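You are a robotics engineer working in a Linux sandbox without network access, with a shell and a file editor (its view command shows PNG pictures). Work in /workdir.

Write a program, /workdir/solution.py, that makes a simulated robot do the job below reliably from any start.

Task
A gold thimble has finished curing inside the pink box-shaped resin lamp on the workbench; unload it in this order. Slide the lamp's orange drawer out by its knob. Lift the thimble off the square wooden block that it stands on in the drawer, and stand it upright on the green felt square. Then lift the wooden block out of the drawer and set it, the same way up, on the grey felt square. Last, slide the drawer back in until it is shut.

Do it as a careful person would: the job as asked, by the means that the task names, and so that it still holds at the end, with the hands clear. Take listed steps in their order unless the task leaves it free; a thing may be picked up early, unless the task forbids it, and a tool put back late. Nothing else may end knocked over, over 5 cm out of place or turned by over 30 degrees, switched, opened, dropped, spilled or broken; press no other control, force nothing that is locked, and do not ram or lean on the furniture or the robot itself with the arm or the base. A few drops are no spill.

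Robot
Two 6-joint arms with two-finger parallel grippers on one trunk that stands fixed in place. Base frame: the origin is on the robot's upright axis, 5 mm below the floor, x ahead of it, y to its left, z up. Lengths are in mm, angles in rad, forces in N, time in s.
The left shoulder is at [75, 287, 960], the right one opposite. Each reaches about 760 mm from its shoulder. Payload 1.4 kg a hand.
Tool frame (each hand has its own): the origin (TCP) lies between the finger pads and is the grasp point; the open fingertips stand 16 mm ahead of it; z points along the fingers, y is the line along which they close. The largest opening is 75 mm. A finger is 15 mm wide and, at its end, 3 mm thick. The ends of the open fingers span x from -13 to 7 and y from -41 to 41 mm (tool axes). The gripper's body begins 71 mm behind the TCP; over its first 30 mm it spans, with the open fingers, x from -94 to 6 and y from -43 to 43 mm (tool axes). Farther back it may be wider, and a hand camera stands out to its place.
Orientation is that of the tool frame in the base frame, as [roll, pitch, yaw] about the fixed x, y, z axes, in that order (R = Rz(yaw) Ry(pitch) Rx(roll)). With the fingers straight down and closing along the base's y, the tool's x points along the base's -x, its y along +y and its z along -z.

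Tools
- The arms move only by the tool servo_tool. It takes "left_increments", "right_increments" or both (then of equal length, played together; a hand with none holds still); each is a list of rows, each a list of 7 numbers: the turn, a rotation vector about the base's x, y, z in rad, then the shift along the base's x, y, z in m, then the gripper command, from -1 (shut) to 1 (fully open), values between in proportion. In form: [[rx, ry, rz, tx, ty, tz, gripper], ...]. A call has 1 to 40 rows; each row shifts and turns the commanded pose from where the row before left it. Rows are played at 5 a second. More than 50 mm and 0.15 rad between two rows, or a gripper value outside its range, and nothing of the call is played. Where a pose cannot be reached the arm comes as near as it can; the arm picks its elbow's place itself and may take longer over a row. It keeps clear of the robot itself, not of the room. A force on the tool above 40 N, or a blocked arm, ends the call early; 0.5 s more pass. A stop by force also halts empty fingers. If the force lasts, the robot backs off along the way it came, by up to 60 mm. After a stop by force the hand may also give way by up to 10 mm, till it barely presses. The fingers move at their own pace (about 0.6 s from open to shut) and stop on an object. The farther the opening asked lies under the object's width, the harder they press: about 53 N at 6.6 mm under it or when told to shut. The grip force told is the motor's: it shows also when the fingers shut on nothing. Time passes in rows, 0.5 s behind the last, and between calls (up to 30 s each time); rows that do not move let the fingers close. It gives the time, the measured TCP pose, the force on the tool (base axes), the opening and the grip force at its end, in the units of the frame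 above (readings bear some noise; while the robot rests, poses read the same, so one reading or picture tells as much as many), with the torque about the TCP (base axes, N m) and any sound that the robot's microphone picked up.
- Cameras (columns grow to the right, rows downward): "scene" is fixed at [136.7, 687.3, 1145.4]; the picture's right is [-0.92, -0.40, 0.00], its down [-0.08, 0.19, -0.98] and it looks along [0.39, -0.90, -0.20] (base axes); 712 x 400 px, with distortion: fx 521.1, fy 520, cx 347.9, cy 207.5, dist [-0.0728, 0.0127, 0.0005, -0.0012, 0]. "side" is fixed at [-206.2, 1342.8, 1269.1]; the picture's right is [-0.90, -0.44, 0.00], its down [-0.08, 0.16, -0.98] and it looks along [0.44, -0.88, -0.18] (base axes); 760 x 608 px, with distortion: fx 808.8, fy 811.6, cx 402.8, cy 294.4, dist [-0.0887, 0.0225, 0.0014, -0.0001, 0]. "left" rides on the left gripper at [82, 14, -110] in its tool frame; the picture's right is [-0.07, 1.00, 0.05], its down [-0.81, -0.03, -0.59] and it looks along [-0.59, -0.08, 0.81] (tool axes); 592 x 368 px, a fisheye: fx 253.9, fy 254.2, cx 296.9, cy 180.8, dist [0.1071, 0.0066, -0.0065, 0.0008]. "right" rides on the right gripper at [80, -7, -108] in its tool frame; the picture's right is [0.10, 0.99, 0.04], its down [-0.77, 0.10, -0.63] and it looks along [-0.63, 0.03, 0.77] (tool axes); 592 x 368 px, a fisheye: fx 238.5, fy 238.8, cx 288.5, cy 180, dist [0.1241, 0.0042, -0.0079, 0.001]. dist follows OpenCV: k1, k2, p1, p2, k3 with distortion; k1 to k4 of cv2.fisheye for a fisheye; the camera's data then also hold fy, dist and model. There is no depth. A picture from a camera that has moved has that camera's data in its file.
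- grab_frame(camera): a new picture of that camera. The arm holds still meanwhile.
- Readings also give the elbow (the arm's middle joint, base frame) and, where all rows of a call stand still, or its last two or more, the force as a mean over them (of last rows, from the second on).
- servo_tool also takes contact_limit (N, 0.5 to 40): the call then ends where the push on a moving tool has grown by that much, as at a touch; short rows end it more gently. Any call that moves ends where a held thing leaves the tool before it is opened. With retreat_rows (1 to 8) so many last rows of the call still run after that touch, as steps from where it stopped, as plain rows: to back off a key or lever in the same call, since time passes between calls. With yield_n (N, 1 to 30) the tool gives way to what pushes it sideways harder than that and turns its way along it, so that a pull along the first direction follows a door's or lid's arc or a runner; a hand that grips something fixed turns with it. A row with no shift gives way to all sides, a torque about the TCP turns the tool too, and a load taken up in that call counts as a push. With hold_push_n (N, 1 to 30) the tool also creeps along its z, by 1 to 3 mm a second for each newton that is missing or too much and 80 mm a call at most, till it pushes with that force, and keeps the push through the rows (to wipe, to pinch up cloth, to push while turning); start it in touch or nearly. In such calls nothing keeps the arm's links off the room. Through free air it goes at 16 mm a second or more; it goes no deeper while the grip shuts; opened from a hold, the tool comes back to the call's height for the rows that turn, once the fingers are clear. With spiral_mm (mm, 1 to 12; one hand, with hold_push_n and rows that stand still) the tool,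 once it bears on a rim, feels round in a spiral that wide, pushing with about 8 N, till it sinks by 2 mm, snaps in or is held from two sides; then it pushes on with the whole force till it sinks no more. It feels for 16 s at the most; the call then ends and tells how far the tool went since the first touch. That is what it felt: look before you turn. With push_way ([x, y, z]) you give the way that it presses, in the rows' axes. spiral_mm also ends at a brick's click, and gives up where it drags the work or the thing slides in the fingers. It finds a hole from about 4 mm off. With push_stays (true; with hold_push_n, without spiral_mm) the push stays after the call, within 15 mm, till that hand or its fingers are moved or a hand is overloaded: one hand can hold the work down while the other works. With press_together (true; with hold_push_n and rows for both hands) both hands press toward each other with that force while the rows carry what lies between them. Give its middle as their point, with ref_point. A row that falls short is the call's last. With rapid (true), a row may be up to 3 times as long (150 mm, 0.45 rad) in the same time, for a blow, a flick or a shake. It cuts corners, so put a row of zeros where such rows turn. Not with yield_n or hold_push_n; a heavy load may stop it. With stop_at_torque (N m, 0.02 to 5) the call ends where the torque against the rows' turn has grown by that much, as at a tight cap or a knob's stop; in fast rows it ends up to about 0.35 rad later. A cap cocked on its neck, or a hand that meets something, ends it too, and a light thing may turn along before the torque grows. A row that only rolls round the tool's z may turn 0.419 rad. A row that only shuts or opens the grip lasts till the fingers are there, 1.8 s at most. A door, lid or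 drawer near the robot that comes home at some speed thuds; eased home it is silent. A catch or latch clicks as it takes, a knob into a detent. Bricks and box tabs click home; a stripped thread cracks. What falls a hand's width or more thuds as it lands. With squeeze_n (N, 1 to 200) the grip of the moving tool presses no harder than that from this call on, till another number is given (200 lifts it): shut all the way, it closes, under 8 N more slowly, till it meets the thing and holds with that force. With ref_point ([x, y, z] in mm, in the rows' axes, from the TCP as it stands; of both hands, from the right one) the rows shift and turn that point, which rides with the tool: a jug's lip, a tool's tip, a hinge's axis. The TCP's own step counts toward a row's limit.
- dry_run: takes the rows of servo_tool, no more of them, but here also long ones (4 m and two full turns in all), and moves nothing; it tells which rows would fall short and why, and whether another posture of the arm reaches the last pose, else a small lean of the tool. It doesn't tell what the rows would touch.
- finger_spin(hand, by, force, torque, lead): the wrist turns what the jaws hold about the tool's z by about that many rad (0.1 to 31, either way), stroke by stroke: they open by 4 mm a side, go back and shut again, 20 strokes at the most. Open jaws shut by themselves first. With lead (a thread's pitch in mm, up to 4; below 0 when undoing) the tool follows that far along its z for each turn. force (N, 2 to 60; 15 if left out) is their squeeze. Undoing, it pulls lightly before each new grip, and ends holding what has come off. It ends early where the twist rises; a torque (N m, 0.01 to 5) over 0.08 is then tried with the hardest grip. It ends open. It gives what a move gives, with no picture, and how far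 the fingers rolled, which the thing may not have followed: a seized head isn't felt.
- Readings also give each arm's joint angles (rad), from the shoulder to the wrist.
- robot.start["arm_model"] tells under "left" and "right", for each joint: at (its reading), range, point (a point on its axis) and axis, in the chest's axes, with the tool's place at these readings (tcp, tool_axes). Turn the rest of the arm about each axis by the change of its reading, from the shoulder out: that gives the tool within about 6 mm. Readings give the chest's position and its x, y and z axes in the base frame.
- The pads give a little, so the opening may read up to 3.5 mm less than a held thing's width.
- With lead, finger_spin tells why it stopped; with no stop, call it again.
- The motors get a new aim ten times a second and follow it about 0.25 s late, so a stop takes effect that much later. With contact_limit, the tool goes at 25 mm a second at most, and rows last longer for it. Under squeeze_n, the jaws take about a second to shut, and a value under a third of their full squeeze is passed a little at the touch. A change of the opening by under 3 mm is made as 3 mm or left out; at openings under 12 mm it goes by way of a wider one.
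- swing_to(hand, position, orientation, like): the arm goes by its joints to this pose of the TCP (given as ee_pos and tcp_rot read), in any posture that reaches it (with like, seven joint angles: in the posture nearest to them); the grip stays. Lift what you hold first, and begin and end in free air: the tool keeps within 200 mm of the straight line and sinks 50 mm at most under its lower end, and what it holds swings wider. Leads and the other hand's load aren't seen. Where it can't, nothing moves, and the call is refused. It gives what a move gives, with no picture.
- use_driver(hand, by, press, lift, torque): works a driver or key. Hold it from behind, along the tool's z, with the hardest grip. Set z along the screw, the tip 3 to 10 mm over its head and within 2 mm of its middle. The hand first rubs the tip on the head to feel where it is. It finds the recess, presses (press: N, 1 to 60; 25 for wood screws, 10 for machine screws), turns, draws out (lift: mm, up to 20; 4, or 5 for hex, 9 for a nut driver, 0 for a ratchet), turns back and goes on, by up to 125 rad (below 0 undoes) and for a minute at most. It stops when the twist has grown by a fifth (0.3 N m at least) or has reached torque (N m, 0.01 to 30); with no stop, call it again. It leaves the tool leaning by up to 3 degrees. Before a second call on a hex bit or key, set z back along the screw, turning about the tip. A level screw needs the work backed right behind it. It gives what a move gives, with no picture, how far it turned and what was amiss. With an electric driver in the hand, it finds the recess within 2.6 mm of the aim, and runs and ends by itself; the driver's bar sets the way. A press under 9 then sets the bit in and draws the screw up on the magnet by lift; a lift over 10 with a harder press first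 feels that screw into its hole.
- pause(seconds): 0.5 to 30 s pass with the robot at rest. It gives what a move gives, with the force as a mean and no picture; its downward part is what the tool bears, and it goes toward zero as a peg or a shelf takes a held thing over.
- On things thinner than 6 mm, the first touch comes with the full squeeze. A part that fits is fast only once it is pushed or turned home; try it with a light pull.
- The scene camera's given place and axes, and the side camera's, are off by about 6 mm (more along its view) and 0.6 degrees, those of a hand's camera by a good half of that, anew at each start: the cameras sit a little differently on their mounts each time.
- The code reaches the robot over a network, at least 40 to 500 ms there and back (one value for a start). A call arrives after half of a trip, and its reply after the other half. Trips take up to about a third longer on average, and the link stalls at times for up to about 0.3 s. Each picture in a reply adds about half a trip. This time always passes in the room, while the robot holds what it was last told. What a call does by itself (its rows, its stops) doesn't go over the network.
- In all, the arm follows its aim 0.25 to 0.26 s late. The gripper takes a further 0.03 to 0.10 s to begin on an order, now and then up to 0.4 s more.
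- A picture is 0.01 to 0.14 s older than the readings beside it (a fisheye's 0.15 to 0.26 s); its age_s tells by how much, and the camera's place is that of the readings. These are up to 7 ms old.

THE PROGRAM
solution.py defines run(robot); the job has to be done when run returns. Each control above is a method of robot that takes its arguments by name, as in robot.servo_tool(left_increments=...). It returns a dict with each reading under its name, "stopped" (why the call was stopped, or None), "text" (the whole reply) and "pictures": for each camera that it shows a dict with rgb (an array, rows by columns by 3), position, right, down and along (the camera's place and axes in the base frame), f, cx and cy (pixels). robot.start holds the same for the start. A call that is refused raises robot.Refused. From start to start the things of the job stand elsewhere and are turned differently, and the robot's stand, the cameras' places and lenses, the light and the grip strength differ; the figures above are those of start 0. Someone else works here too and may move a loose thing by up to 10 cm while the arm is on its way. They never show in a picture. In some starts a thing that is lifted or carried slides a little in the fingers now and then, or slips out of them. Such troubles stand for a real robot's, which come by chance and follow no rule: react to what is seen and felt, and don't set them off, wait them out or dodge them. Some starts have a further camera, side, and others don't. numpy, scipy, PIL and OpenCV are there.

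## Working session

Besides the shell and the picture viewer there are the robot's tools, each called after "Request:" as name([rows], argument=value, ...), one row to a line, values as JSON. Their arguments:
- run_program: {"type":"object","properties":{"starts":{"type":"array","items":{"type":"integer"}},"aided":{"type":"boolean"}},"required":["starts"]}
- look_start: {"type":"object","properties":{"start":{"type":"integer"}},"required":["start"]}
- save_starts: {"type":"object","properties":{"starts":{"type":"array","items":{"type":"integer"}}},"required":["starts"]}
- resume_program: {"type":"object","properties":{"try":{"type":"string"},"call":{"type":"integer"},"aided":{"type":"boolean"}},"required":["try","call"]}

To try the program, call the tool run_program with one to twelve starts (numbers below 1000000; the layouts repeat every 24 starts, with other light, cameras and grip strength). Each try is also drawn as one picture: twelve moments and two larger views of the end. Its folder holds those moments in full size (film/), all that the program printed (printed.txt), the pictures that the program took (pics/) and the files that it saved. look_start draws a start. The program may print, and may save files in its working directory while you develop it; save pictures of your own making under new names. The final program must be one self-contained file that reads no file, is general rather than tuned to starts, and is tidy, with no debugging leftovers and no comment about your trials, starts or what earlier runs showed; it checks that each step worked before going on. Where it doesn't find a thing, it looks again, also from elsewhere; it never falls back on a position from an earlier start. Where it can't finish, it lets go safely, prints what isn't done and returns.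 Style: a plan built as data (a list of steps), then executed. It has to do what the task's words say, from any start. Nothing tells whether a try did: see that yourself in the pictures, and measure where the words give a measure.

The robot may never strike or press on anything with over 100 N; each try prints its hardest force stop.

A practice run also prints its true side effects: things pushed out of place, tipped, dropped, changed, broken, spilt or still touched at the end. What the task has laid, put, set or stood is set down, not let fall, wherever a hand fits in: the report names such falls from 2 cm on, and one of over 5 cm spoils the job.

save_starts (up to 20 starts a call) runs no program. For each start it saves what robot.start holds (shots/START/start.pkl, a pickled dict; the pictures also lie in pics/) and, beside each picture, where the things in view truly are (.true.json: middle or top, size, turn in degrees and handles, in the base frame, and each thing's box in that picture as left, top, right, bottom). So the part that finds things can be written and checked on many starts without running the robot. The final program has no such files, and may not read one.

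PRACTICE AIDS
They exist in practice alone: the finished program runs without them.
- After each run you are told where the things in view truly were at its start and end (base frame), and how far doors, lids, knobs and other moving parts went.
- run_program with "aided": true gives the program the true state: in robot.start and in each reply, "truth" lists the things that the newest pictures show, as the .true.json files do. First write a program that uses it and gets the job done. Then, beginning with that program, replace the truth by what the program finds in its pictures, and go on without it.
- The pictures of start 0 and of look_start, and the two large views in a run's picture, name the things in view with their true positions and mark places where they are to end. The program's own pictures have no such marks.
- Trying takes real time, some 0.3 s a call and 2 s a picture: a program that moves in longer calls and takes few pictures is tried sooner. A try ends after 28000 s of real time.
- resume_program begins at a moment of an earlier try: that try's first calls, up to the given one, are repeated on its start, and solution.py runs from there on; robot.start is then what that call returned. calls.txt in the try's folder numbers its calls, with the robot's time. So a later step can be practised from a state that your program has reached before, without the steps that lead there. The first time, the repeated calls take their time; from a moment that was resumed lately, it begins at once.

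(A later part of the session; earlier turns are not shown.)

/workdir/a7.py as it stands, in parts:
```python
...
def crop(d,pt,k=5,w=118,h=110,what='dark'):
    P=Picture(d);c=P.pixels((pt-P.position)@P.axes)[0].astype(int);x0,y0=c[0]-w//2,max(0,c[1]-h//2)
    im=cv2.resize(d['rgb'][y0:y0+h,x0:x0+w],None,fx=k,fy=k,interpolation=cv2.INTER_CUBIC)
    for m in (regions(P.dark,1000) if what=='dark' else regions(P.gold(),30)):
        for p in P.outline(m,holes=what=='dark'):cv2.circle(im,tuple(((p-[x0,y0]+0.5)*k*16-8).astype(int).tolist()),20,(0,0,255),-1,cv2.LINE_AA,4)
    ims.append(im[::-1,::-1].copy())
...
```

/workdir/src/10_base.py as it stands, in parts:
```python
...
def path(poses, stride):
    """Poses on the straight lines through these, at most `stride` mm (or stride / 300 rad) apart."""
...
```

```bash
cd /workdir && cat src/40_scene.py
```

```text
# ---------------------------------------------------------------- where things are

PIXEL = 1 / 250    # rad
SUPPORTS = [("block", BLOCK), ("drawer", TRAY), ("green felt", PATCH), ("grey felt", PATCH), ("bench", BENCH)]
CLEARLY_SEEN = {"thimble": 0.55, "block": 0.3}
THIMBLE_POSTURES = [np.eye(3)] + [turn(Z * yaw * DEG) @ turn(Y * LYING_TILT * DEG) for yaw in range(0, 360, 20)]


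class Belief:
    """A Gaussian over named groups of numbers (mm and degrees)."""

    def __init__(self, slots, mean, spread):
        self.slots, self.mean, self.spread = slots, mean, spread

    @classmethod
    def of(cls, deviations):
        ends = np.cumsum([len(values) for values in deviations.values()])
        slots = dict(zip(deviations, np.split(np.arange(ends[-1]), ends[:-1])))
        return cls(slots, np.zeros(ends[-1]), np.diag(np.concatenate(list(deviations.values())) ** 2.0))

    def __getitem__(self, name):
        return self.mean[self.slots[name]]

    def deviations(self, name):
        return np.sqrt(np.diag(self.spread)[self.slots[name]])

    def at(self, mean):
        return Belief(self.slots, mean, self.spread)

    def reset(self, name, values, deviations):
        """This belief with one group set anew."""
        slot, mean, spread = self.slots[name], self.mean.copy(), self.spread.copy()
        spread[slot] = spread[:, slot] = 0
        mean[slot], spread[slot, slot] = values, np.square(deviations)
        return Belief(self.slots, mean, spread)

    def loosened(self, name, deviations):
        """This belief with one group less certain."""
        slot, spread = self.slots[name], self.spread.copy()
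        spread[slot, slot] += np.square(deviations)
        return Belief(self.slots, self.mean, spread)


def edge_misses(shape, points, slopes, outline):
    """Pair outline points with a shape's edges: their offsets and distances in pixels, and the offsets' slopes."""
    first, second = shape.edges(points)
    rays, outward = outline[:, 0], outline[:, 1]
    normals = np.cross(points[first], points[second])
    lengths = np.linalg.norm(normals, axis=1) + 1e-9
    normals /= lengths[:, None]
    offsets = rays @ normals.T
    beyond = np.maximum(rays @ np.cross(unit(points[first]), normals).T,
                        rays @ np.cross(normals, unit(points[second])).T).clip(0)
    gaps, skew = np.hypot(offsets, beyond) / PIXEL, 1 - outward @ normals.T
    edge = (gaps + 60 * (skew - 0.15).clip(0)).argmin(1)
    pairs = np.arange(len(rays)), edge
    rows = (np.einsum("spc,pc->ps", slopes[:, first[edge]], np.cross(points[second[edge]], rays))
            + np.einsum("spc,pc->ps", slopes[:, second[edge]], np.cross(rays, points[first[edge]])))
    return offsets[pairs] / PIXEL, gaps[pairs], rows / lengths[edge, None] / PIXEL


def fit(prior, groups, shape, seen, outline):
    """Kalman update that lays a shape on an outline. `seen` gives its points in the camera's axes for a belief.

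    Returns the new belief, how many outline points agree with it, and how surprising it is.
    """
    free = np.concatenate([prior.slots[name] for name in groups])
    firmness = np.linalg.inv(prior.spread[np.ix_(free, free)])
    carry = prior.spread[:, free] @ firmness
    change = np.zeros(len(free))
    for tolerances in ((30, 20), (12, 8, 5), (4, 3, 2), (1.5, 1.5, 1.5)):
        base, mean = change, prior.mean + carry @ change
        points = seen(prior.at(mean))
        slopes = np.array([(seen(prior.at(mean + 0.01 * nudge)) - points) / 0.01 for nudge in np.eye(len(mean))[free]])
        for tolerance in tolerances:
            offsets, gaps, rows = edge_misses(shape, points + np.tensordot(change - base, slopes, 1), slopes, outline)
            weights = 1 / (1 + (gaps / tolerance) ** 2) ** 2 / (tolerance * max(1.5, len(outline) / 50))
            total = firmness + rows.T @ (rows * weights[:, None])
            change = change - np.linalg.solve(total, firmness @ change + rows.T @ (weights * offsets))
    spread = prior.spread + carry @ (np.linalg.inv(total) - prior.spread[np.ix_(free, free)]) @ carry.T
    belief = Belief(prior.slots, prior.mean + carry @ change, (spread + spread.T) / 2)
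    return belief, int((gaps < 1.3).sum()), change @ firmness @ change


class Scene:
    """Where the things are, and how far each hand and its camera are off their readings."""

    PLAY = [0.12, 0.12, 0.12, 0.25, 0.35, 0.35]
    ANYWHERE = [150, 150, 40]

    def __init__(self, robot, arms):
        self.robot, self.arms = robot, arms
        deviations = {"bench": [40], "lamp": self.ANYWHERE, "slide": [10], "green felt": self.ANYWHERE,
                      "grey felt": self.ANYWHERE, "block": [2, 2, 0.5, 0.1, 0.1, 2],
                      "thimble": [6, 6, 0.5, 0.1, 0.1, 0.1], "thimble size": [6, 6]}
        for name in arms:
            deviations.update({f"{name} joints": [1, 2.5, 2.5, 2.5, 2.5, 3.5], f"{name} sag": [1, 1, 1],
                               f"{name} play": self.PLAY, f"{name} mount": [3, 2.5, 3, 0.35, 0.35, 0.35]})
        self.belief = Belief.of(deviations)
        self.belief.mean[self.belief.slots["bench"]] = robot.start["chest position"][2] - 100
        self.carrier = {"thimble": "drawer", "block": "drawer"}
        self.seat = {"thimble": Pose(NEST + Z * BLOCK[1][2]), "block": Pose(NEST)}
        self.found, self.lost = set(), set()
        self.looked_from = {name: arm.joints() for name, arm in arms.items()}

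    @property
    def slide(self):
        return self.belief["slide"][0]

    def joint_error(self, arm, joints, belief):
        points = arm.chain.links(joints)[1]
        levers = np.linalg.norm((points[5] - points[1:4])[:, :2], axis=1) / 300
        sag = np.r_[0, belief[f"{arm.name} sag"] * levers, 0, 0]
        return (belief[f"{arm.name} joints"] + belief[f"{arm.name} play"] + sag) * DEG

    def joints_for(self, arm, goal, elbow_bend):
        """What the joints have to read for the hand to be truly at a pose; None if that is too near their limits."""
        true, reached = arm.chain.solve(goal)
        joints = true - self.joint_error(arm, true - self.joint_error(arm, true, self.belief), self.belief)
        spare = np.minimum(joints - arm.chain.limits[0], arm.chain.limits[1] - joints).min()
        return joints if reached and joints[2] > elbow_bend and spare > elbow_bend - 0.38 else None

    def pose(self, name, belief=None, joints=None):
        """The frame of a thing or a hand."""
        belief = belief or self.belief
        if name in self.arms:
            arm = self.arms[name]
            joints = arm.joints() if joints is None else joints
            return arm.chain.pose(joints + self.joint_error(arm, joints, belief))
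        if name == "bench":
            return Pose(Z * belief["bench"])
        if name == "drawer":
            return self.pose("lamp", belief) @ Pose(-X * belief["slide"])
        values = belief[name]
        if name in self.carrier:
            seat, carrier = self.seat[name], self.pose(self.carrier[name], belief, joints)
            return carrier @ Pose(seat.position + values[:3], turn(values[3:] * DEG) @ seat.axes)
        return Pose(np.r_[values[:2], belief["bench"]], turn(Z * values[2] * DEG))

    def relative(self, name, frame):
        return self.pose(frame).inverse() @ self.pose(name)

    def groups(self, name):
        """The groups of the belief that the frame of a thing or a hand hangs on."""
        if name in self.arms:
            return [f"{name} {part}" for part in ("joints", "sag", "play", "mount")]
        if name in self.carrier:
            return [name, "thimble size"] + self.groups(self.carrier[name])
        return ["bench", "lamp", "slide"] if name == "drawer" else ["bench", name]

    def put(self, name, carrier, pose, deviations):
        """From now on the thing rides, at this pose, with a hand or the drawer, or rests on the bench."""
        self.carrier[name], self.seat[name] = carrier, self.pose(carrier).inverse() @ pose
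        self.belief = self.belief.reset(name, 0, deviations)

    def loosen(self, name, deviations):
        self.belief = self.belief.loosened(name, deviations)

    def landing(self, name, origin, ray, height):
        """Where a ray meets the middle of a thing that rests on something, and what carries the thing there."""
        for support, (low, high) in SUPPORTS:
            frame = self.pose(support)
            spot = origin + ray * (frame.position[2] + high[2] + height - origin[2]) / min(ray[2], -1e-3)
            local = (frame.inverse() @ spot)[:2]
            if support != name and (local > low[:2]).all() and (local < high[:2]).all():
                break
        return spot, "drawer" if "drawer" in (support, self.carrier.get(support)) else "bench"

    def look(self, arm):
        """Take a picture with a hand's camera and learn from it."""
        view = View(self, arm, Picture(self.robot.grab_frame(camera=arm.name)["pictures"][arm.name], arm.pose()))
        self.belief = self.belief.reset(f"{arm.name} play", 0, self.PLAY)
        self.loosen(f"{arm.name} joints", 0.3 * np.sqrt(abs(view.joints - self.looked_from[arm.name])))
        self.looked_from[arm.name] = view.joints
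        for name in ("lamp", "green felt", "grey felt"):
            self.loosen(name, [0.7, 0.7, 0.2])
        for name, carrier in self.carrier.items():
            self.loosen(name, [1.5, 0.3, 1.5, 1, 3, 1] if carrier in self.arms else [0.5, 0.5, 0, 0, 0, 0.5])
        self.loosen("slide", 0.5)
        view.learn()
        self.found |= view.sighted
        return view


class View:
    """One picture's evidence about the scene."""

    def __init__(self, scene, arm, picture):
        self.scene, self.arm, self.picture, self.joints = scene, arm, picture, arm.joints()
        self.sighted = set()

    def mount(self, belief):
        error, mount = belief[f"{self.arm.name} mount"], self.picture.mount
        return Pose(mount.position + error[:3], turn(error[3:] * DEG) @ mount.axes)

    def camera(self, belief):
        return self.scene.pose(self.arm.name, belief, self.joints) @ self.mount(belief)

    def seen(self, name, belief, points=None, pose=None):
        """Points of a thing in the camera's axes."""
        points = SHAPES[name].points if points is None else points
        if name == "thimble":
            points = points * (1 + belief["thimble size"][[0, 0, 1]] / 100)
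        return self.camera(belief).inverse() @ (pose or self.scene.pose(name, belief, self.joints)) @ points

    def around(self, name, margin):
        """Mask of the picture within a margin (mm) of where a thing should be."""
        points = SHAPES[name].points
        box = corners(points.min(0) - margin, points.max(0) + margin)
        return self.picture.covered(self.seen(name, self.scene.belief, box))

    def match(self, name, outline, prior=None, least=20, share=0.5):
        """Take an outline for this thing if it fits, and learn from it."""
        if len(outline) < least:
            return False
        groups = dict.fromkeys(self.scene.groups(self.arm.name) + self.scene.groups(name))
        belief, agreeing, surprise = fit(prior or self.scene.belief, groups, SHAPES[name],
                                         lambda belief: self.seen(name, belief), outline)
        good = agreeing >= max(least, share * len(outline)) and surprise < 45
        if good:
            self.scene.belief = belief
            self.sighted.add(name)
        return good

    def spot(self, outline, height):
        """Where an outline's middle is if it is at this height over the bench; None if that is out of the work area."""
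        camera = self.camera(self.scene.belief)
        ray = camera.axes @ outline[:, 0].sum(0)
        if ray[2] < 0:
            spot = camera.position + ray * (self.scene.belief["bench"][0] + height - camera.position[2]) / ray[2]
            if 250 < spot[0] < 850 and abs(spot[1]) < 480:
                return spot
        return None

    def locate(self, name, group, outlines, height):
        """Find a thing that stands on the bench: where it was, or else wherever it is now."""
        scene, outlines = self.scene, list(outlines)
        if name in scene.found and any(self.match(name, outline) for outline in outlines):
            return True
        for outline in outlines:
            spot = self.spot(outline, height)
            if spot is not None:
                start = scene.belief[group] + np.r_[(spot - scene.pose(name).position)[:2], 0]
                if self.match(name, outline, scene.belief.reset(group, start, scene.ANYWHERE), 26, 0.65):
                    return True
        return False

    def learn_mount(self):
        """Correct the camera's place on the hand by the outline of the empty fingers."""
        opening = self.arm.read("grip_width")
        if opening < 30 or self.arm.asked_opening < 30:
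            return
        shape, scene = fingers(opening), self.scene
        points = self.mount(scene.belief).inverse() @ shape.points
        near = grown(np.any([self.picture.covered(half) for half in np.split(points, 2)], 0), 14)
        outline = self.picture.outline(self.picture.dark, ~near, holes=True)
        if len(outline) > 60:
            belief, agreeing, surprise = fit(scene.belief, [f"{self.arm.name} mount"], shape,
                                             lambda belief: self.mount(belief).inverse() @ shape.points, outline)
            if agreeing > 90 and surprise < 45:
                scene.belief = belief

    def thimble_guesses(self, near, radius):
        """For each posture of the thimble, how well it covers a gold patch near a place, and its pose there."""
        scene, picture, camera = self.scene, self.picture, self.camera(self.scene.belief)
        guesses = [(0, None)] * len(THIMBLE_POSTURES)
        for region in regions(picture.gold, 40):
            ray = camera.axes @ picture.rays(np.argwhere(region).mean(0)[::-1].copy())[0]
            middle = scene.landing("thimble", camera.position, ray, 9.5)[0]
            if np.linalg.norm(middle - near) > 3 * radius:
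                continue
            for index, axes in enumerate(THIMBLE_POSTURES):
                pose = Pose(middle - 9.5 * axes[:, 2], axes)
                cover = picture.covered(self.seen("thimble", scene.belief, pose=pose))
                overlap = (cover & region).sum() / (cover | region).sum()
                if overlap > guesses[index][0]:
                    guesses[index] = overlap, pose
        return guesses

    def block_guess(self, pose, deviations, count):
        """How well the block's edges show at best near a pose, in front of the lamp, and its pose there."""
        to_camera, to_lamp = self.camera(self.scene.belief).inverse(), self.scene.pose("lamp").inverse()
        random = np.random.default_rng(0)
        changes = random.normal(size=(count, 6)) * deviations
        for step in (4, 2.5, 1.5, 0.8, 0.4, 0):
            positions = pose.position + changes[:, :3]
            axes = Rotation.from_rotvec(changes[:, 3:] * DEG).as_matrix() @ pose.axes
            scores = self.picture.block_scores(to_camera @ positions, to_camera.axes @ axes)
            scores *= (to_lamp @ positions)[:, 0] < HOUSING[0][0]
            best = np.argsort(0.004 * ((changes / deviations) ** 2).sum(1) - scores)[:40]
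            guess = scores[best[0]], Pose(positions[best[0]], axes[best[0]])
            changes = changes[best].repeat(20, 0) + random.normal(size=(800, 6)) * np.minimum(step, deviations / 2)
        return guess

    def guesses(self, name, near, radius):
        """(Score, pose) for each posture in which a lost thing may lie within about this radius of a place."""
        if name == "thimble":
            return self.thimble_guesses(near, radius)
        foot = self.scene.landing(name, near, -Z, 1)[0]
        return [self.block_guess(Pose(foot), np.array([radius, radius, min(radius / 15, 4), 2, 2, 90]), 400 * radius)]

    def learn_block(self, hidden):
        deviations = np.hypot(self.scene.belief.deviations("block"), [2, 2, 1, 0.3, 0.3, 1])
        score, pose = self.block_guess(self.scene.pose("block"), deviations, 800)
        if score > CLEARLY_SEEN["block"]:
            region = self.picture.covered(self.seen("block", self.scene.belief, pose=pose))
            self.match("block", self.picture.outline(region, hidden), least=12)

    def learn(self):
        scene, picture = self.scene, self.picture
        self.learn_mount()
        self.locate("drawer", "lamp", picture.drawers(), KNOB[2])
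        for name in ("green felt", "grey felt"):
            self.locate(name, name, picture.felts(name, self.around("block", 3)), PATCH[1][2])
        if "drawer" in self.sighted | scene.found:
            any(self.match("lamp", outline, least=12) for outline in picture.displays(self.around("lamp", 40)))
        hidden = picture.dark | grown(picture.orange, 3)
        in_the_open = ["bench"] + ["drawer"] * bool(scene.slide > 60)
        if scene.carrier["thimble"] in in_the_open + [self.arm.name] and "thimble" not in scene.lost:
            near = self.around("thimble", 8)
            for region in regions(picture.gold & near, 40, 1):
                self.match("thimble", picture.outline(region, hidden | ~near, channels=[2]), least=12)
        if scene.carrier["block"] in in_the_open and "block" not in scene.lost:
            self.learn_block(hidden | self.around("thimble", 2))
```

```bash
cd /workdir && python3 - <<'E'
from PIL import Image, ImageDraw
import glob,os
fs=[f for f in sorted(glob.glob('runs/026_start1034/pics/*t.png')) if 137<=int(os.path.basename(f)[:3])<=185]
print([os.path.basename(f) for f in fs])
W,H=592,368
im=Image.new('RGB',(W*3,H*((len(fs)+2)//3)))
for i,f in enumerate(fs):
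    p=Image.open(f).convert('RGB'); ImageDraw.Draw(p).text((5,5),os.path.basename(f),fill=(255,255,0))
    im.paste(p,((i%3)*W,(i//3)*H))
im.save('/tmp/m1034b.png'); print(im.size)
E
```

```text
['137_left.png', '139_left.png', '141_left.png', '144_left.png', '150_right.png', '152_right.png', '154_right.png', '159_right.png', '161_right.png', '163_right.png', '165_right.png', '169_right.png', '171_right.png', '174_left.png', '176_left.png', '178_left.png', '182_left.png', '185_right.png']
(1776, 2208)
```

View /tmp/m1034b.png

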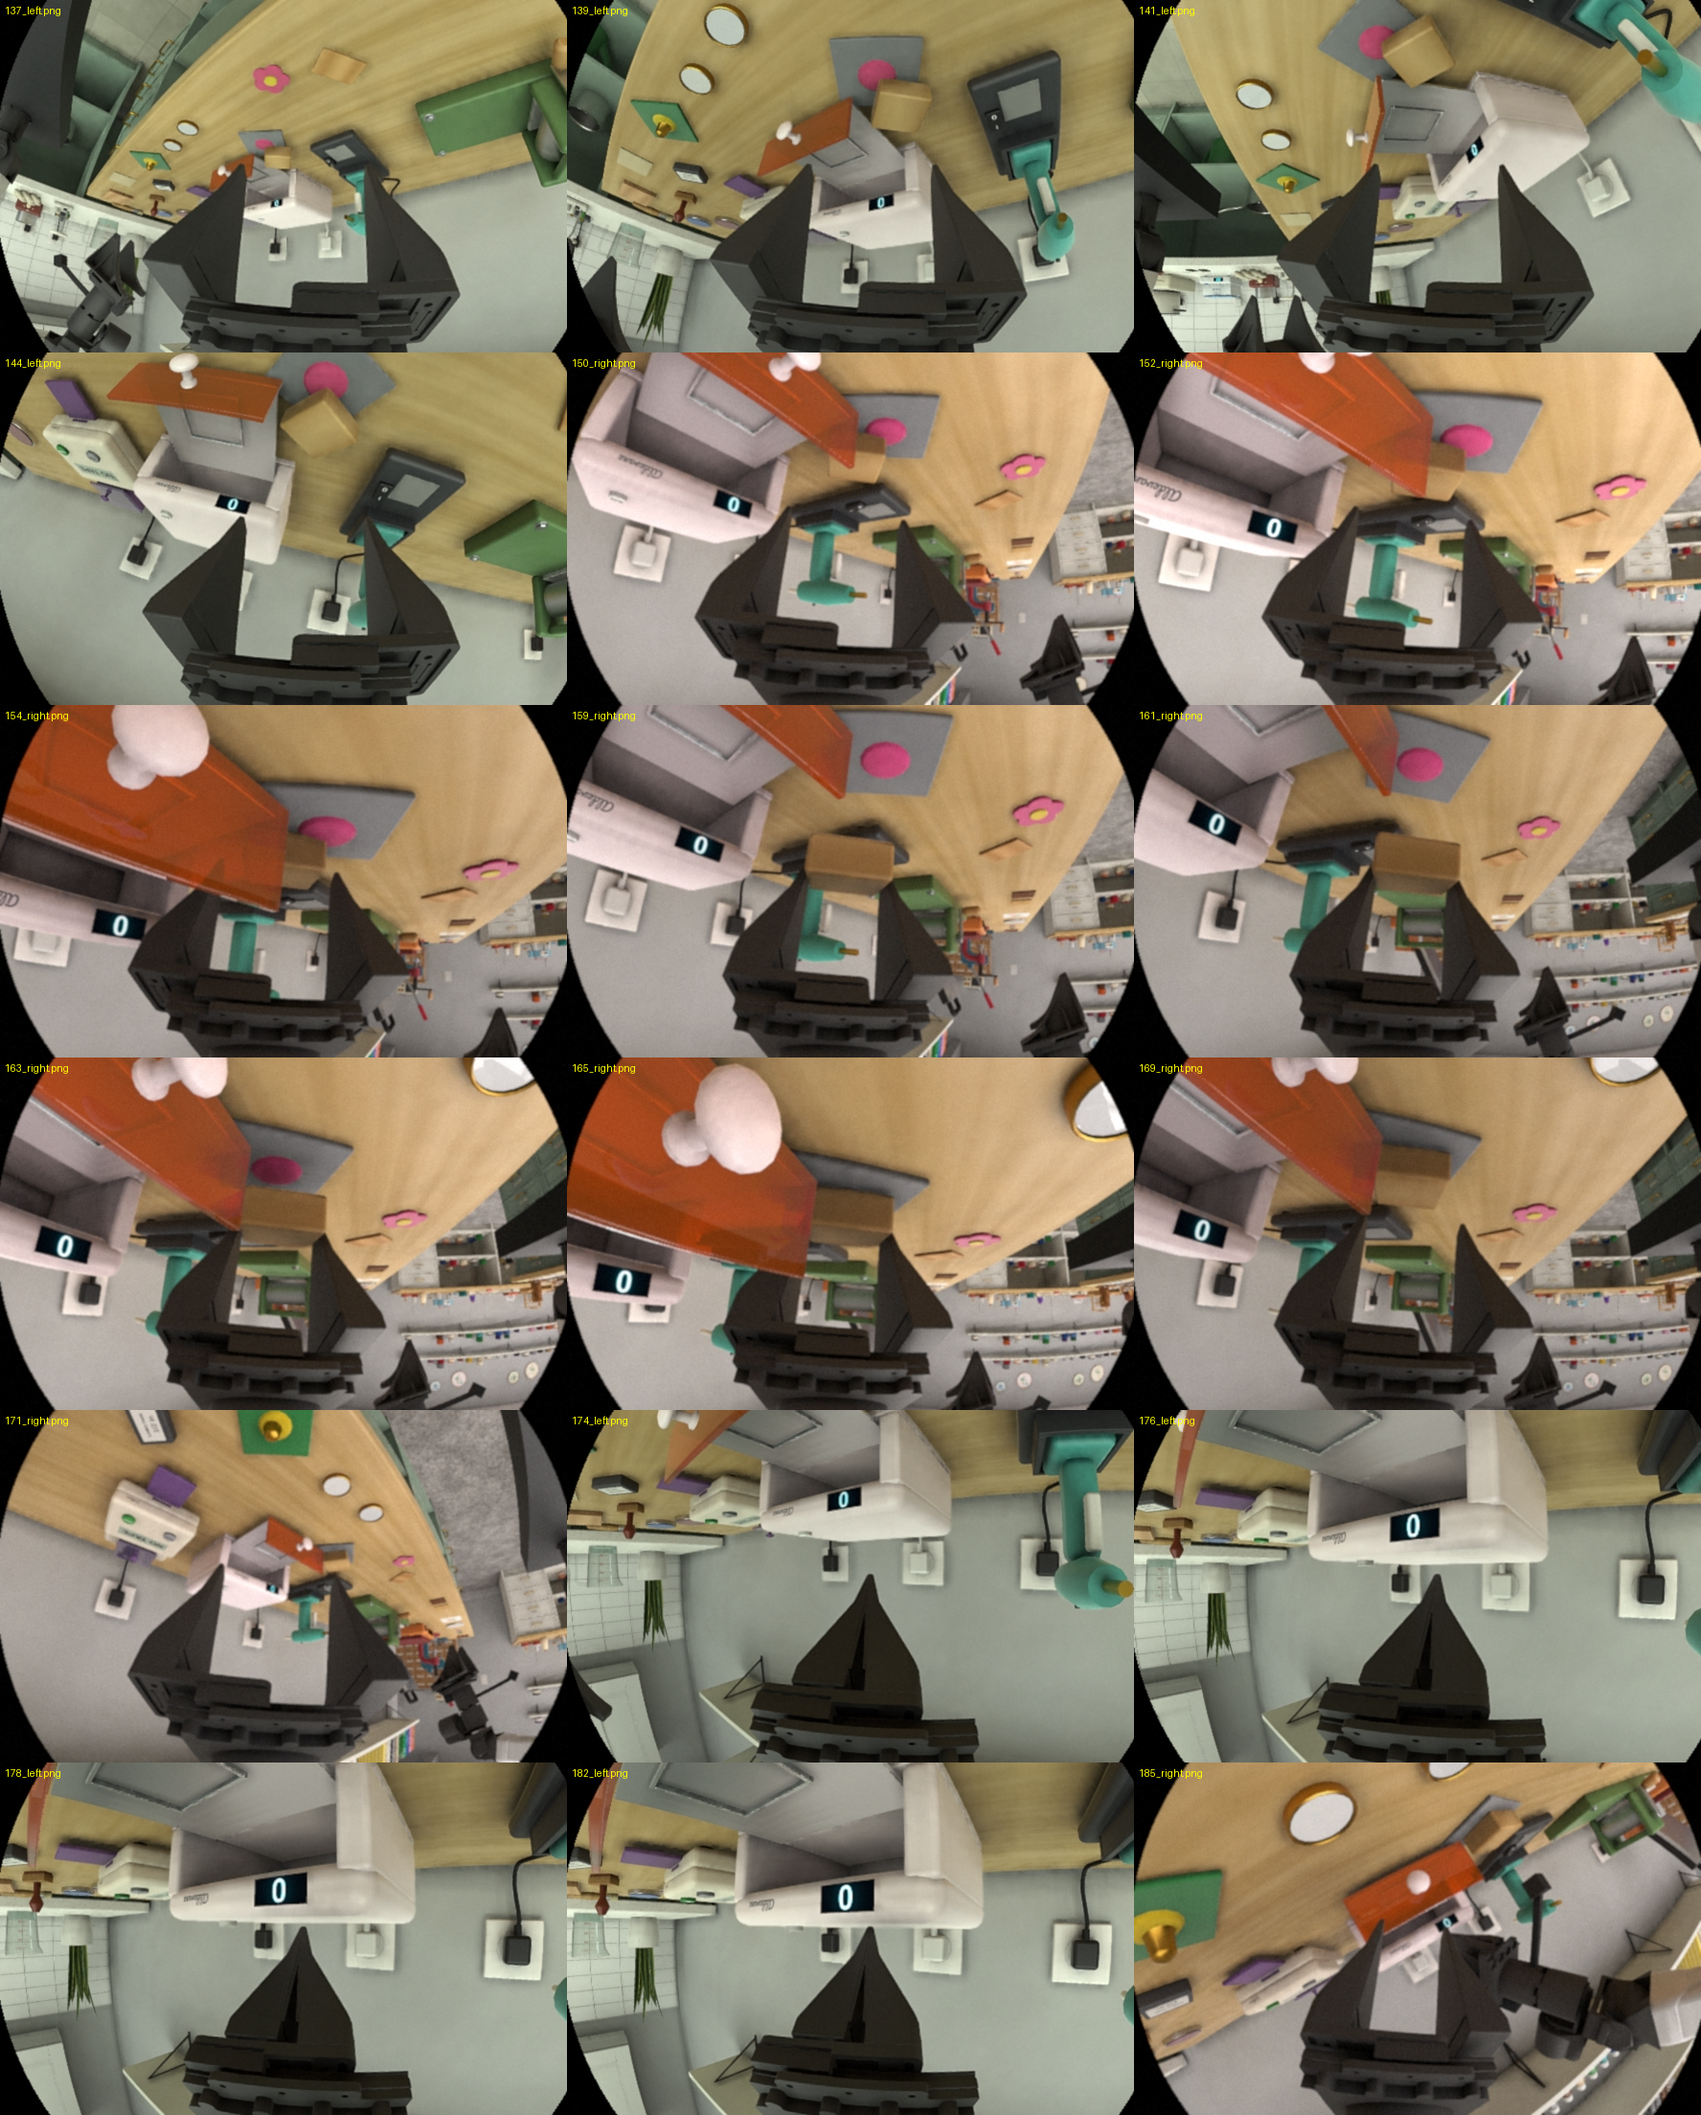

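```bash
cd /workdir && python3 - <<'E'
from PIL import Image, ImageDraw
import glob,os
runs=sorted(glob.glob('runs/025_*')+glob.glob('runs/026_*'))
W,H=440,440
im=Image.new('RGB',(W*4,H*3))
for i,r in enumerate(runs):
    f=sorted(glob.glob(r+'/pics/*t.png'))[-1]
    p=Image.open(f).convert('RGB').crop((220,0,380,160)).resize((W,H),Image.BICUBIC)
    ImageDraw.Draw(p).text((5,5),r[5:]+' '+os.path.basename(f),fill=(255,0,0))
    im.paste(p,((i%4)*W,(i//4)*H))
im.save('/tmp/tops.png')
E
```

```text
(no output)
```

View /tmp/tops.png

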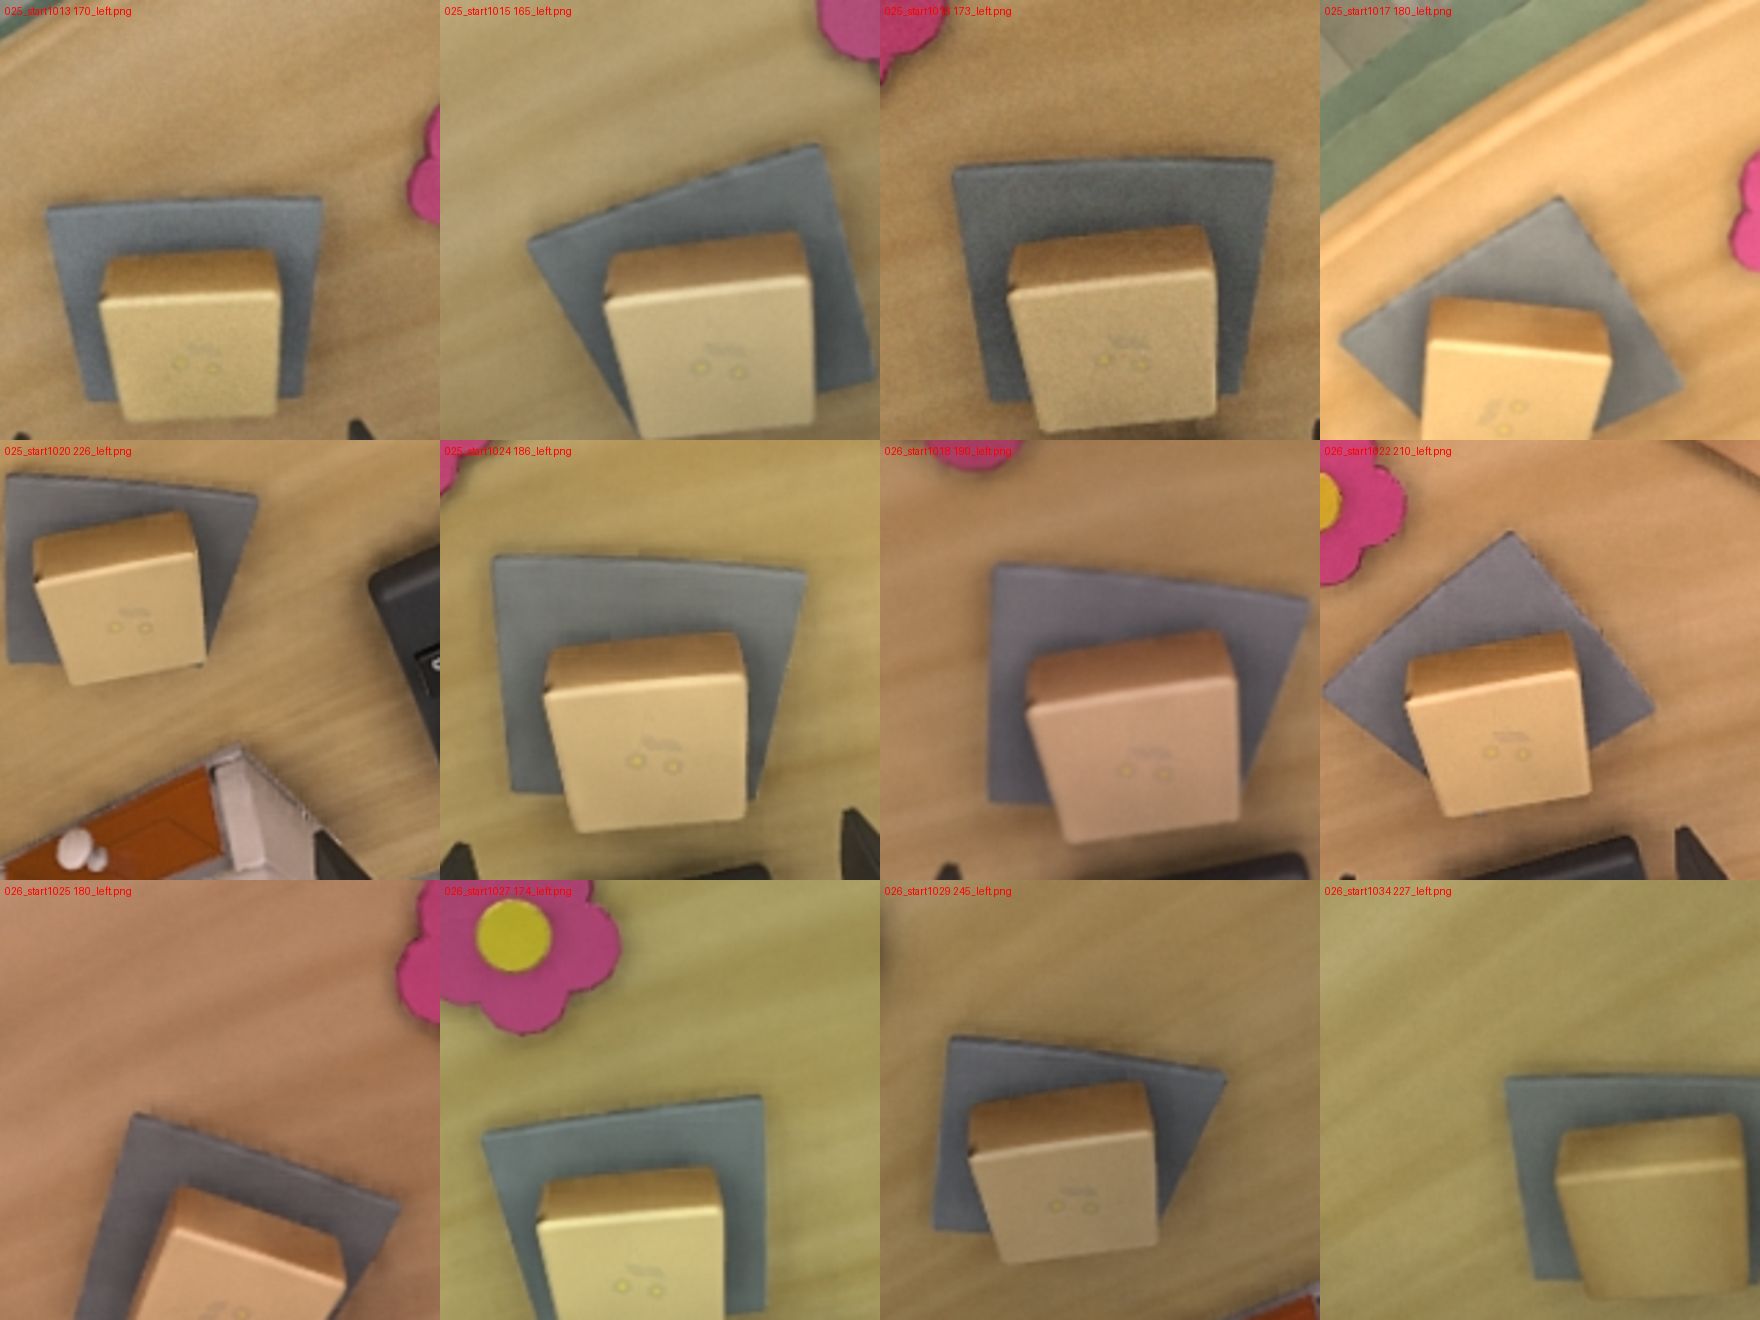

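```bash
cd /workdir; cat build.sh dev.py ly.py drop2.py ed.py h.sh; ls; ls runs | tr '\n' ' '; ls runs/*/log.pkl | wc -l
```

```text
#!/bin/sh
cd /workdir
if [ "$1" = dev ]; then cat src/*.py ovl.py dev.py $2 > solution.py; else cat src/*.py > solution.py; fi
python -m py_compile solution.py && wc -l solution.py

# ---- dev harness: logs every call, prints estimates against the truth
import pickle,traceback,sys
np.set_printoptions(linewidth=250,suppress=True,precision=1)
REPLAY=0;CALLS=[];LOOKS=[];TR={}
class Spy:
    def __init__(s,r):s.r=r;s.start=r.start;s.Refused=r.Refused
    def servo_tool(s,**k):
        o=s.r.servo_tool(**k);CALLS.append(('servo',k,{a:b for a,b in o.items() if a!='pictures'}))
        ex={a:b for a,b in o.items() if a not in s.start and 'allow a turn' not in a and 'mean force' not in a and 'stops so' not in a}
        if ex or o['stopped']:print('   !!',o['stopped'],{a:b for a,b in ex.items() if 'stopped' not in a})
        return o
    def grab_frame(s,**k):
        o=s.r.grab_frame(**k);CALLS.append(('grab',k,dict(o)))
        for t in o.get('truth',[]):TR[t['name']]=t
        return o
_look=Scene.look
def look(S,arm,*a,**k):
    FITS.clear();h0=S.pose(arm.name).inverse();b={n:h0@S.pose(n).position for n in SHAPES};GS.clear();V=_look(S,arm,*a,**k);seen=V.sighted;CAMS.append((V.camera(S.belief).position,V.camera(S.belief).axes,{n:(S.pose(n).position,S.pose(n).axes) for n in list(SHAPES)+["bench"]},dict(S.carrier),S.belief["thimble size"]));h=S.pose(arm.name).inverse();o=CALLS[-1][2];T={t['name']:t for t in o.get('truth',[])}
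    LOOKS.append((arm.name,o['pictures'][arm.name],[(f[0],f[1].parts,f[1].senses,f[2],f[3]) for f in FITS]))
    print(f'  L{len(LOOKS)-1}',arm.name[0],'|',', '.join(f[0] for f in FITS),*GS,'| jump',*[f"{n[:5]} {np.linalg.norm(h@S.pose(n).position-b[n]):.1f}" for n in sorted(seen)],'| slide %.1f'%S.slide,'lamp',S.belief['lamp'])
    tr=T.get('resin lamp tray')
    if tr:
        u=-unit(np.array(tr['axis']));print('       true slide',tr['now'],'lamp',(np.array(tr['handles'][0])+u*tr['now']),'%.1f'%heading(u),*[f"{n[-5:]} {T[n]['centre'][:2]} z{T[n]['foot_top_z'][0]-TR.setdefault('z',tr['handles'][0][2]-35):.0f} t{T[n]['tilt']}" for n in('thimble','printing block') if n in T])
    for n in('thimble','block'):
        t=T.get(n if n=='thimble' else 'printing block')
        if S.carrier[n]!='drawer' and (n in seen or S.carrier[n]==arm.name):
            p=S.pose(n);print('       est',n,S.carrier[n],p.position-Z*S.belief['bench'],'tilt %.0f'%(np.arccos(min(1,p.axes[2,2]))/DEG),'true',t and (t['centre'][:2],t['foot_top_z'][0]-TR['z'],t['tilt']))
    return V
GS=[];CAMS=[];_bg=View.block_guess
def bg(V,*a):
    r=_bg(V,*a);GS.append("B%.2f"%r[0]);return r
View.block_guess=bg
_gs=View.guesses
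def gs(V,*a):
    r=_gs(V,*a);i=np.argmax([g[0] for g in r]);print("    guess",a[0],i,"%.2f up %.2f"%(r[i][0],r[0][0]),r[i][1] and r[i][1].position-Z*V.scene.belief["bench"]);return r
View.guesses=gs
Scene.look=look
_move=Arm.move
def move(A,goals,*a,**k):
    r=_move(A,goals,*a,**k);g=A.chain.pose(goals[-1]);p=A.pose()
    print('  go',A.name[0],'t%.0f'%A.readings['time'],g.position.round(),'pitch %.0f yaw %.0f'%(np.arccos(-g.axes[2,2])/DEG,heading(g.axes[:,2])),'err',p.position-g.position,turn_between(g.axes,p.axes)/DEG,'F',A.read('ft_force'),'w',A.read('grip_width'));return r
Arm.move=move
_press=Arm.press
def press(A,f,*a,**k):
    p=A.pose();r=_press(A,f,*a,**k);print('  press',A.name[0],f,'moved',A.pose().position-p.position,turn_between(p.axes,A.pose().axes)/DEG,'F',A.read('ft_force'));return r
Arm.press=press
_grip=Arm.grip
def grip(A,*a,**k):
    p=A.pose();r=_grip(A,*a,**k);print('  grip',A.name[0],a,r,A.read('finger_force'),'moved',A.pose().position-p.position);return r
Arm.grip=grip
_run=run
def run(robot):
    out=sys.stdout
    if not REPLAY:sys.stdout=open('dev.txt','w')
    try:_run(Spy(robot))
    except Exception:print('EXC',[(f.name,f.lineno) for f in traceback.extract_tb(sys.exc_info()[2])][2:],sys.exc_info()[1])
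    finally:
        if not REPLAY:pickle.dump((CALLS,LOOKS,dict(robot.start,cams=CAMS)),open('log.pkl','wb'));sys.stdout.close();sys.stdout=out
import sys,time
from data import *
for f in sorted(glob.glob('src/[1-5]*.py')):exec(compile(open(f).read(),f,'exec'))
np.set_printoptions(linewidth=220,suppress=True,precision=0)
class R:pass
from multiprocessing import Pool
def one(s):
  st=shot(s);r=R();r.start=st;T=st['truth'];rng=np.random.default_rng(s);res=[];t0=time.time()
  for where in 'TTBBF':
    arms={n:Arm(r,n,dict(st)) for n in('left','right')};S=Scene(r,arms)
    tr=[t for t in T if t['name']=='resin lamp tray'][0];k=tr['handles'][0];B=S.belief
    B.mean[B.slots['lamp']]=k[0],k[1],heading(-np.array(tr['axis']));B.mean[B.slots['bench']]=k[2]-35
    for n,f in zip(('green felt','grey felt'),sorted([t for t in T if t['name']=='felt patch'],key=lambda t:t['centre'][1])):B.mean[B.slots[n]]=*f['centre'][:2],f['yaw']
    B.mean[B.slots['slide']]=plan_opening(S,FELTS);n='thimble'
    if where=='T':m=S.pose('drawer')@(rng.uniform(50,105),rng.choice([-50,50]),22)
    elif where=='F':m=S.pose('green felt')@(0,0,15)
    else:m=S.pose('drawer')@(rng.uniform(-40,60),rng.uniform(-140,-95),9)
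    ax=THIMBLE_POSTURES[rng.integers(1,19)];S.put(n,'bench',Pose(m-9.5*ax[:,2],ax),1);o=where+':'
    try:
      for att in range(4):
        a,g=plan_grasp(S,n);h=S.pose(n)@g;q=a.chain.solve(h)[0];a.joints=lambda q=q:q;o+=a.name[0]+'%.0f'%Solids(S).crowding(a,h,40,[n])[0];S.put(n,a.name,S.pose(n),1)
        p=plan_set_down(S,a,n,30);o+='/%.0f'%Solids(S).crowding(a,p,30,[n])[0];p=p@g.inverse();t=np.arccos(p.axes[2,2].clip(max=1))/DEG
        if t<40:o+='=UP%.0f'%t;break
        S.put(n,'bench',p,1)
    except Failed as e:o+='X'
    res.append(o)
  return s,res,'%.0fs'%(time.time()-t0)
with Pool(2) as P:
  A=P.map(one,range(0,24,int(sys.argv[1])))
for s,r,t in A:print(s,*r,t)
print({w:'%d/%d'%(sum('UP' in o for _,r,_ in A for o in r if o[0]==w),sum(o[0]==w for _,r,_ in A for o in r)) for w in 'TBF'})

# deliberate low drops at lift (dev only)
DROPS={'block':[40]}
_close=Job.close_on
def close_on(J,arm,name):
    _close(J,arm,name)
    if DROPS.get(name):
        h=J.hand(arm);J.go(arm,Pose(h.position+(0,4,DROPS[name].pop(0)),turn(Y*-.03)@h.axes),stride=10)
        arm.grip(arm.read('grip_width')+5);arm.grip(0)
        raise Failed('DROPPED ON PURPOSE')
Job.close_on=close_on
def sub(f,a,b):
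    import glob
    f=glob.glob(f'src/{f}*')[0] if f.isdigit() else f
    s=open(f).read();assert s.count(a)==1,(f,s.count(a),a);open(f,'w').write(s.replace(a,b))
def cut(f,a,b,new):
    import glob;f=glob.glob(f'src/{f}*')[0];s=open(f).read();i=s.index(a);j=s.index(b,i) if b else len(s);open(f,'w').write(s[:i]+new+s[j:])
#!/bin/sh
# h.sh RUN pattern: events with the last go/est before each
W=300 ./v.sh "$1" "$2" | awk '/^ go/{g=$0} /^ est/{e=$0} /^ grip/{if(g)print g;if(e)print e;g="";e="";print} /Trouble|Done|Not done|EXC|!!|guess/{if(e)print e;e="";print}' | sed 's/np.float64//; s/ moved.*//; s/Trouble with .*.: /T: /; s/\(err \[[^]]*\]\) \[[^]]*\]/\1/; s/ None//' | cut -c1-120
__pycache__
a1.py
a2.py
a3.py
a4.py
a5.py
a6.py
a7.py
a8.py
build.sh
cal.py
cam.py
col.py
data.py
dev.py
drop.py
drop2.py
drop3.py
e1.py
ed.py
exp2.py
explib.py
f.sh
g.sh
gm.py
h.sh
k1.py
k2.py
k3.py
kin.py
lag.py
lag2.py
lag3.py
lag4.pkl
lag4.py
lag5.py
ly.py
m.png
m2.png
mk.py
mont.py
off1.py
old
ov
ovl.py
pics
plantest.py
pnp.pkl
reach.py
replay.py
runs
sg.py
sh2.py
shots
show.py
shp.py
sl.py
solution.py
src
src_012
src_015
src_019
src_022
src_023
src_025
st.py
start0
summ.py
t1.py
tr.py
v.sh
zoom.py
003_start0 004_start0 004_start3 004_start7 005_start1 005_start18 006_start11 006_start13 006_start18 006_start2 007_start1 007_start11 007_start18 007_start2 008_start1 008_start18 008_start19 008_start2 009_start2 010_start2 011_start1 011_start18 011_start5 011_start6 012_start10 012_start12 012_start4 012_start7 012_start8 013_start11 013_start16 013_start19 013_start2 013_start21 013_start3 013_start34 013_start9 014_start0 014_start14 014_start17 014_start20 014_start22 014_start23 014_start26 014_start5 015_start100 015_start109 015_start111 015_start132 015_start157 015_start17 015_start22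 015_start26 016_start132 016_start17 016_start26 016_start34 017_start1 017_start17 017_start6 018_start1 018_start17 018_start6 019_start200 019_start201 019_start202 019_start203 019_start204 019_start205 019_start206 019_start207 019_start208 019_start209 019_start210 019_start211 020_start13 020_start20 020_start209 020_start7 021_start13 021_start20 021_start209 021_start7 022_start20 022_start209 022_start5 022_start7 023_start240 023_start241 023_start242 023_start243 023_start244 023_start246 023_start261 023_start262 023_start263 024_start1 024_start18 024_start261 024_start3 025_start1013 025_start1015 025_start1016 025_start1017 025_start1020 025_start1024 026_start1018 026_start1022 026_start1025 026_start1027 026_start1029 026_start1034 96
```

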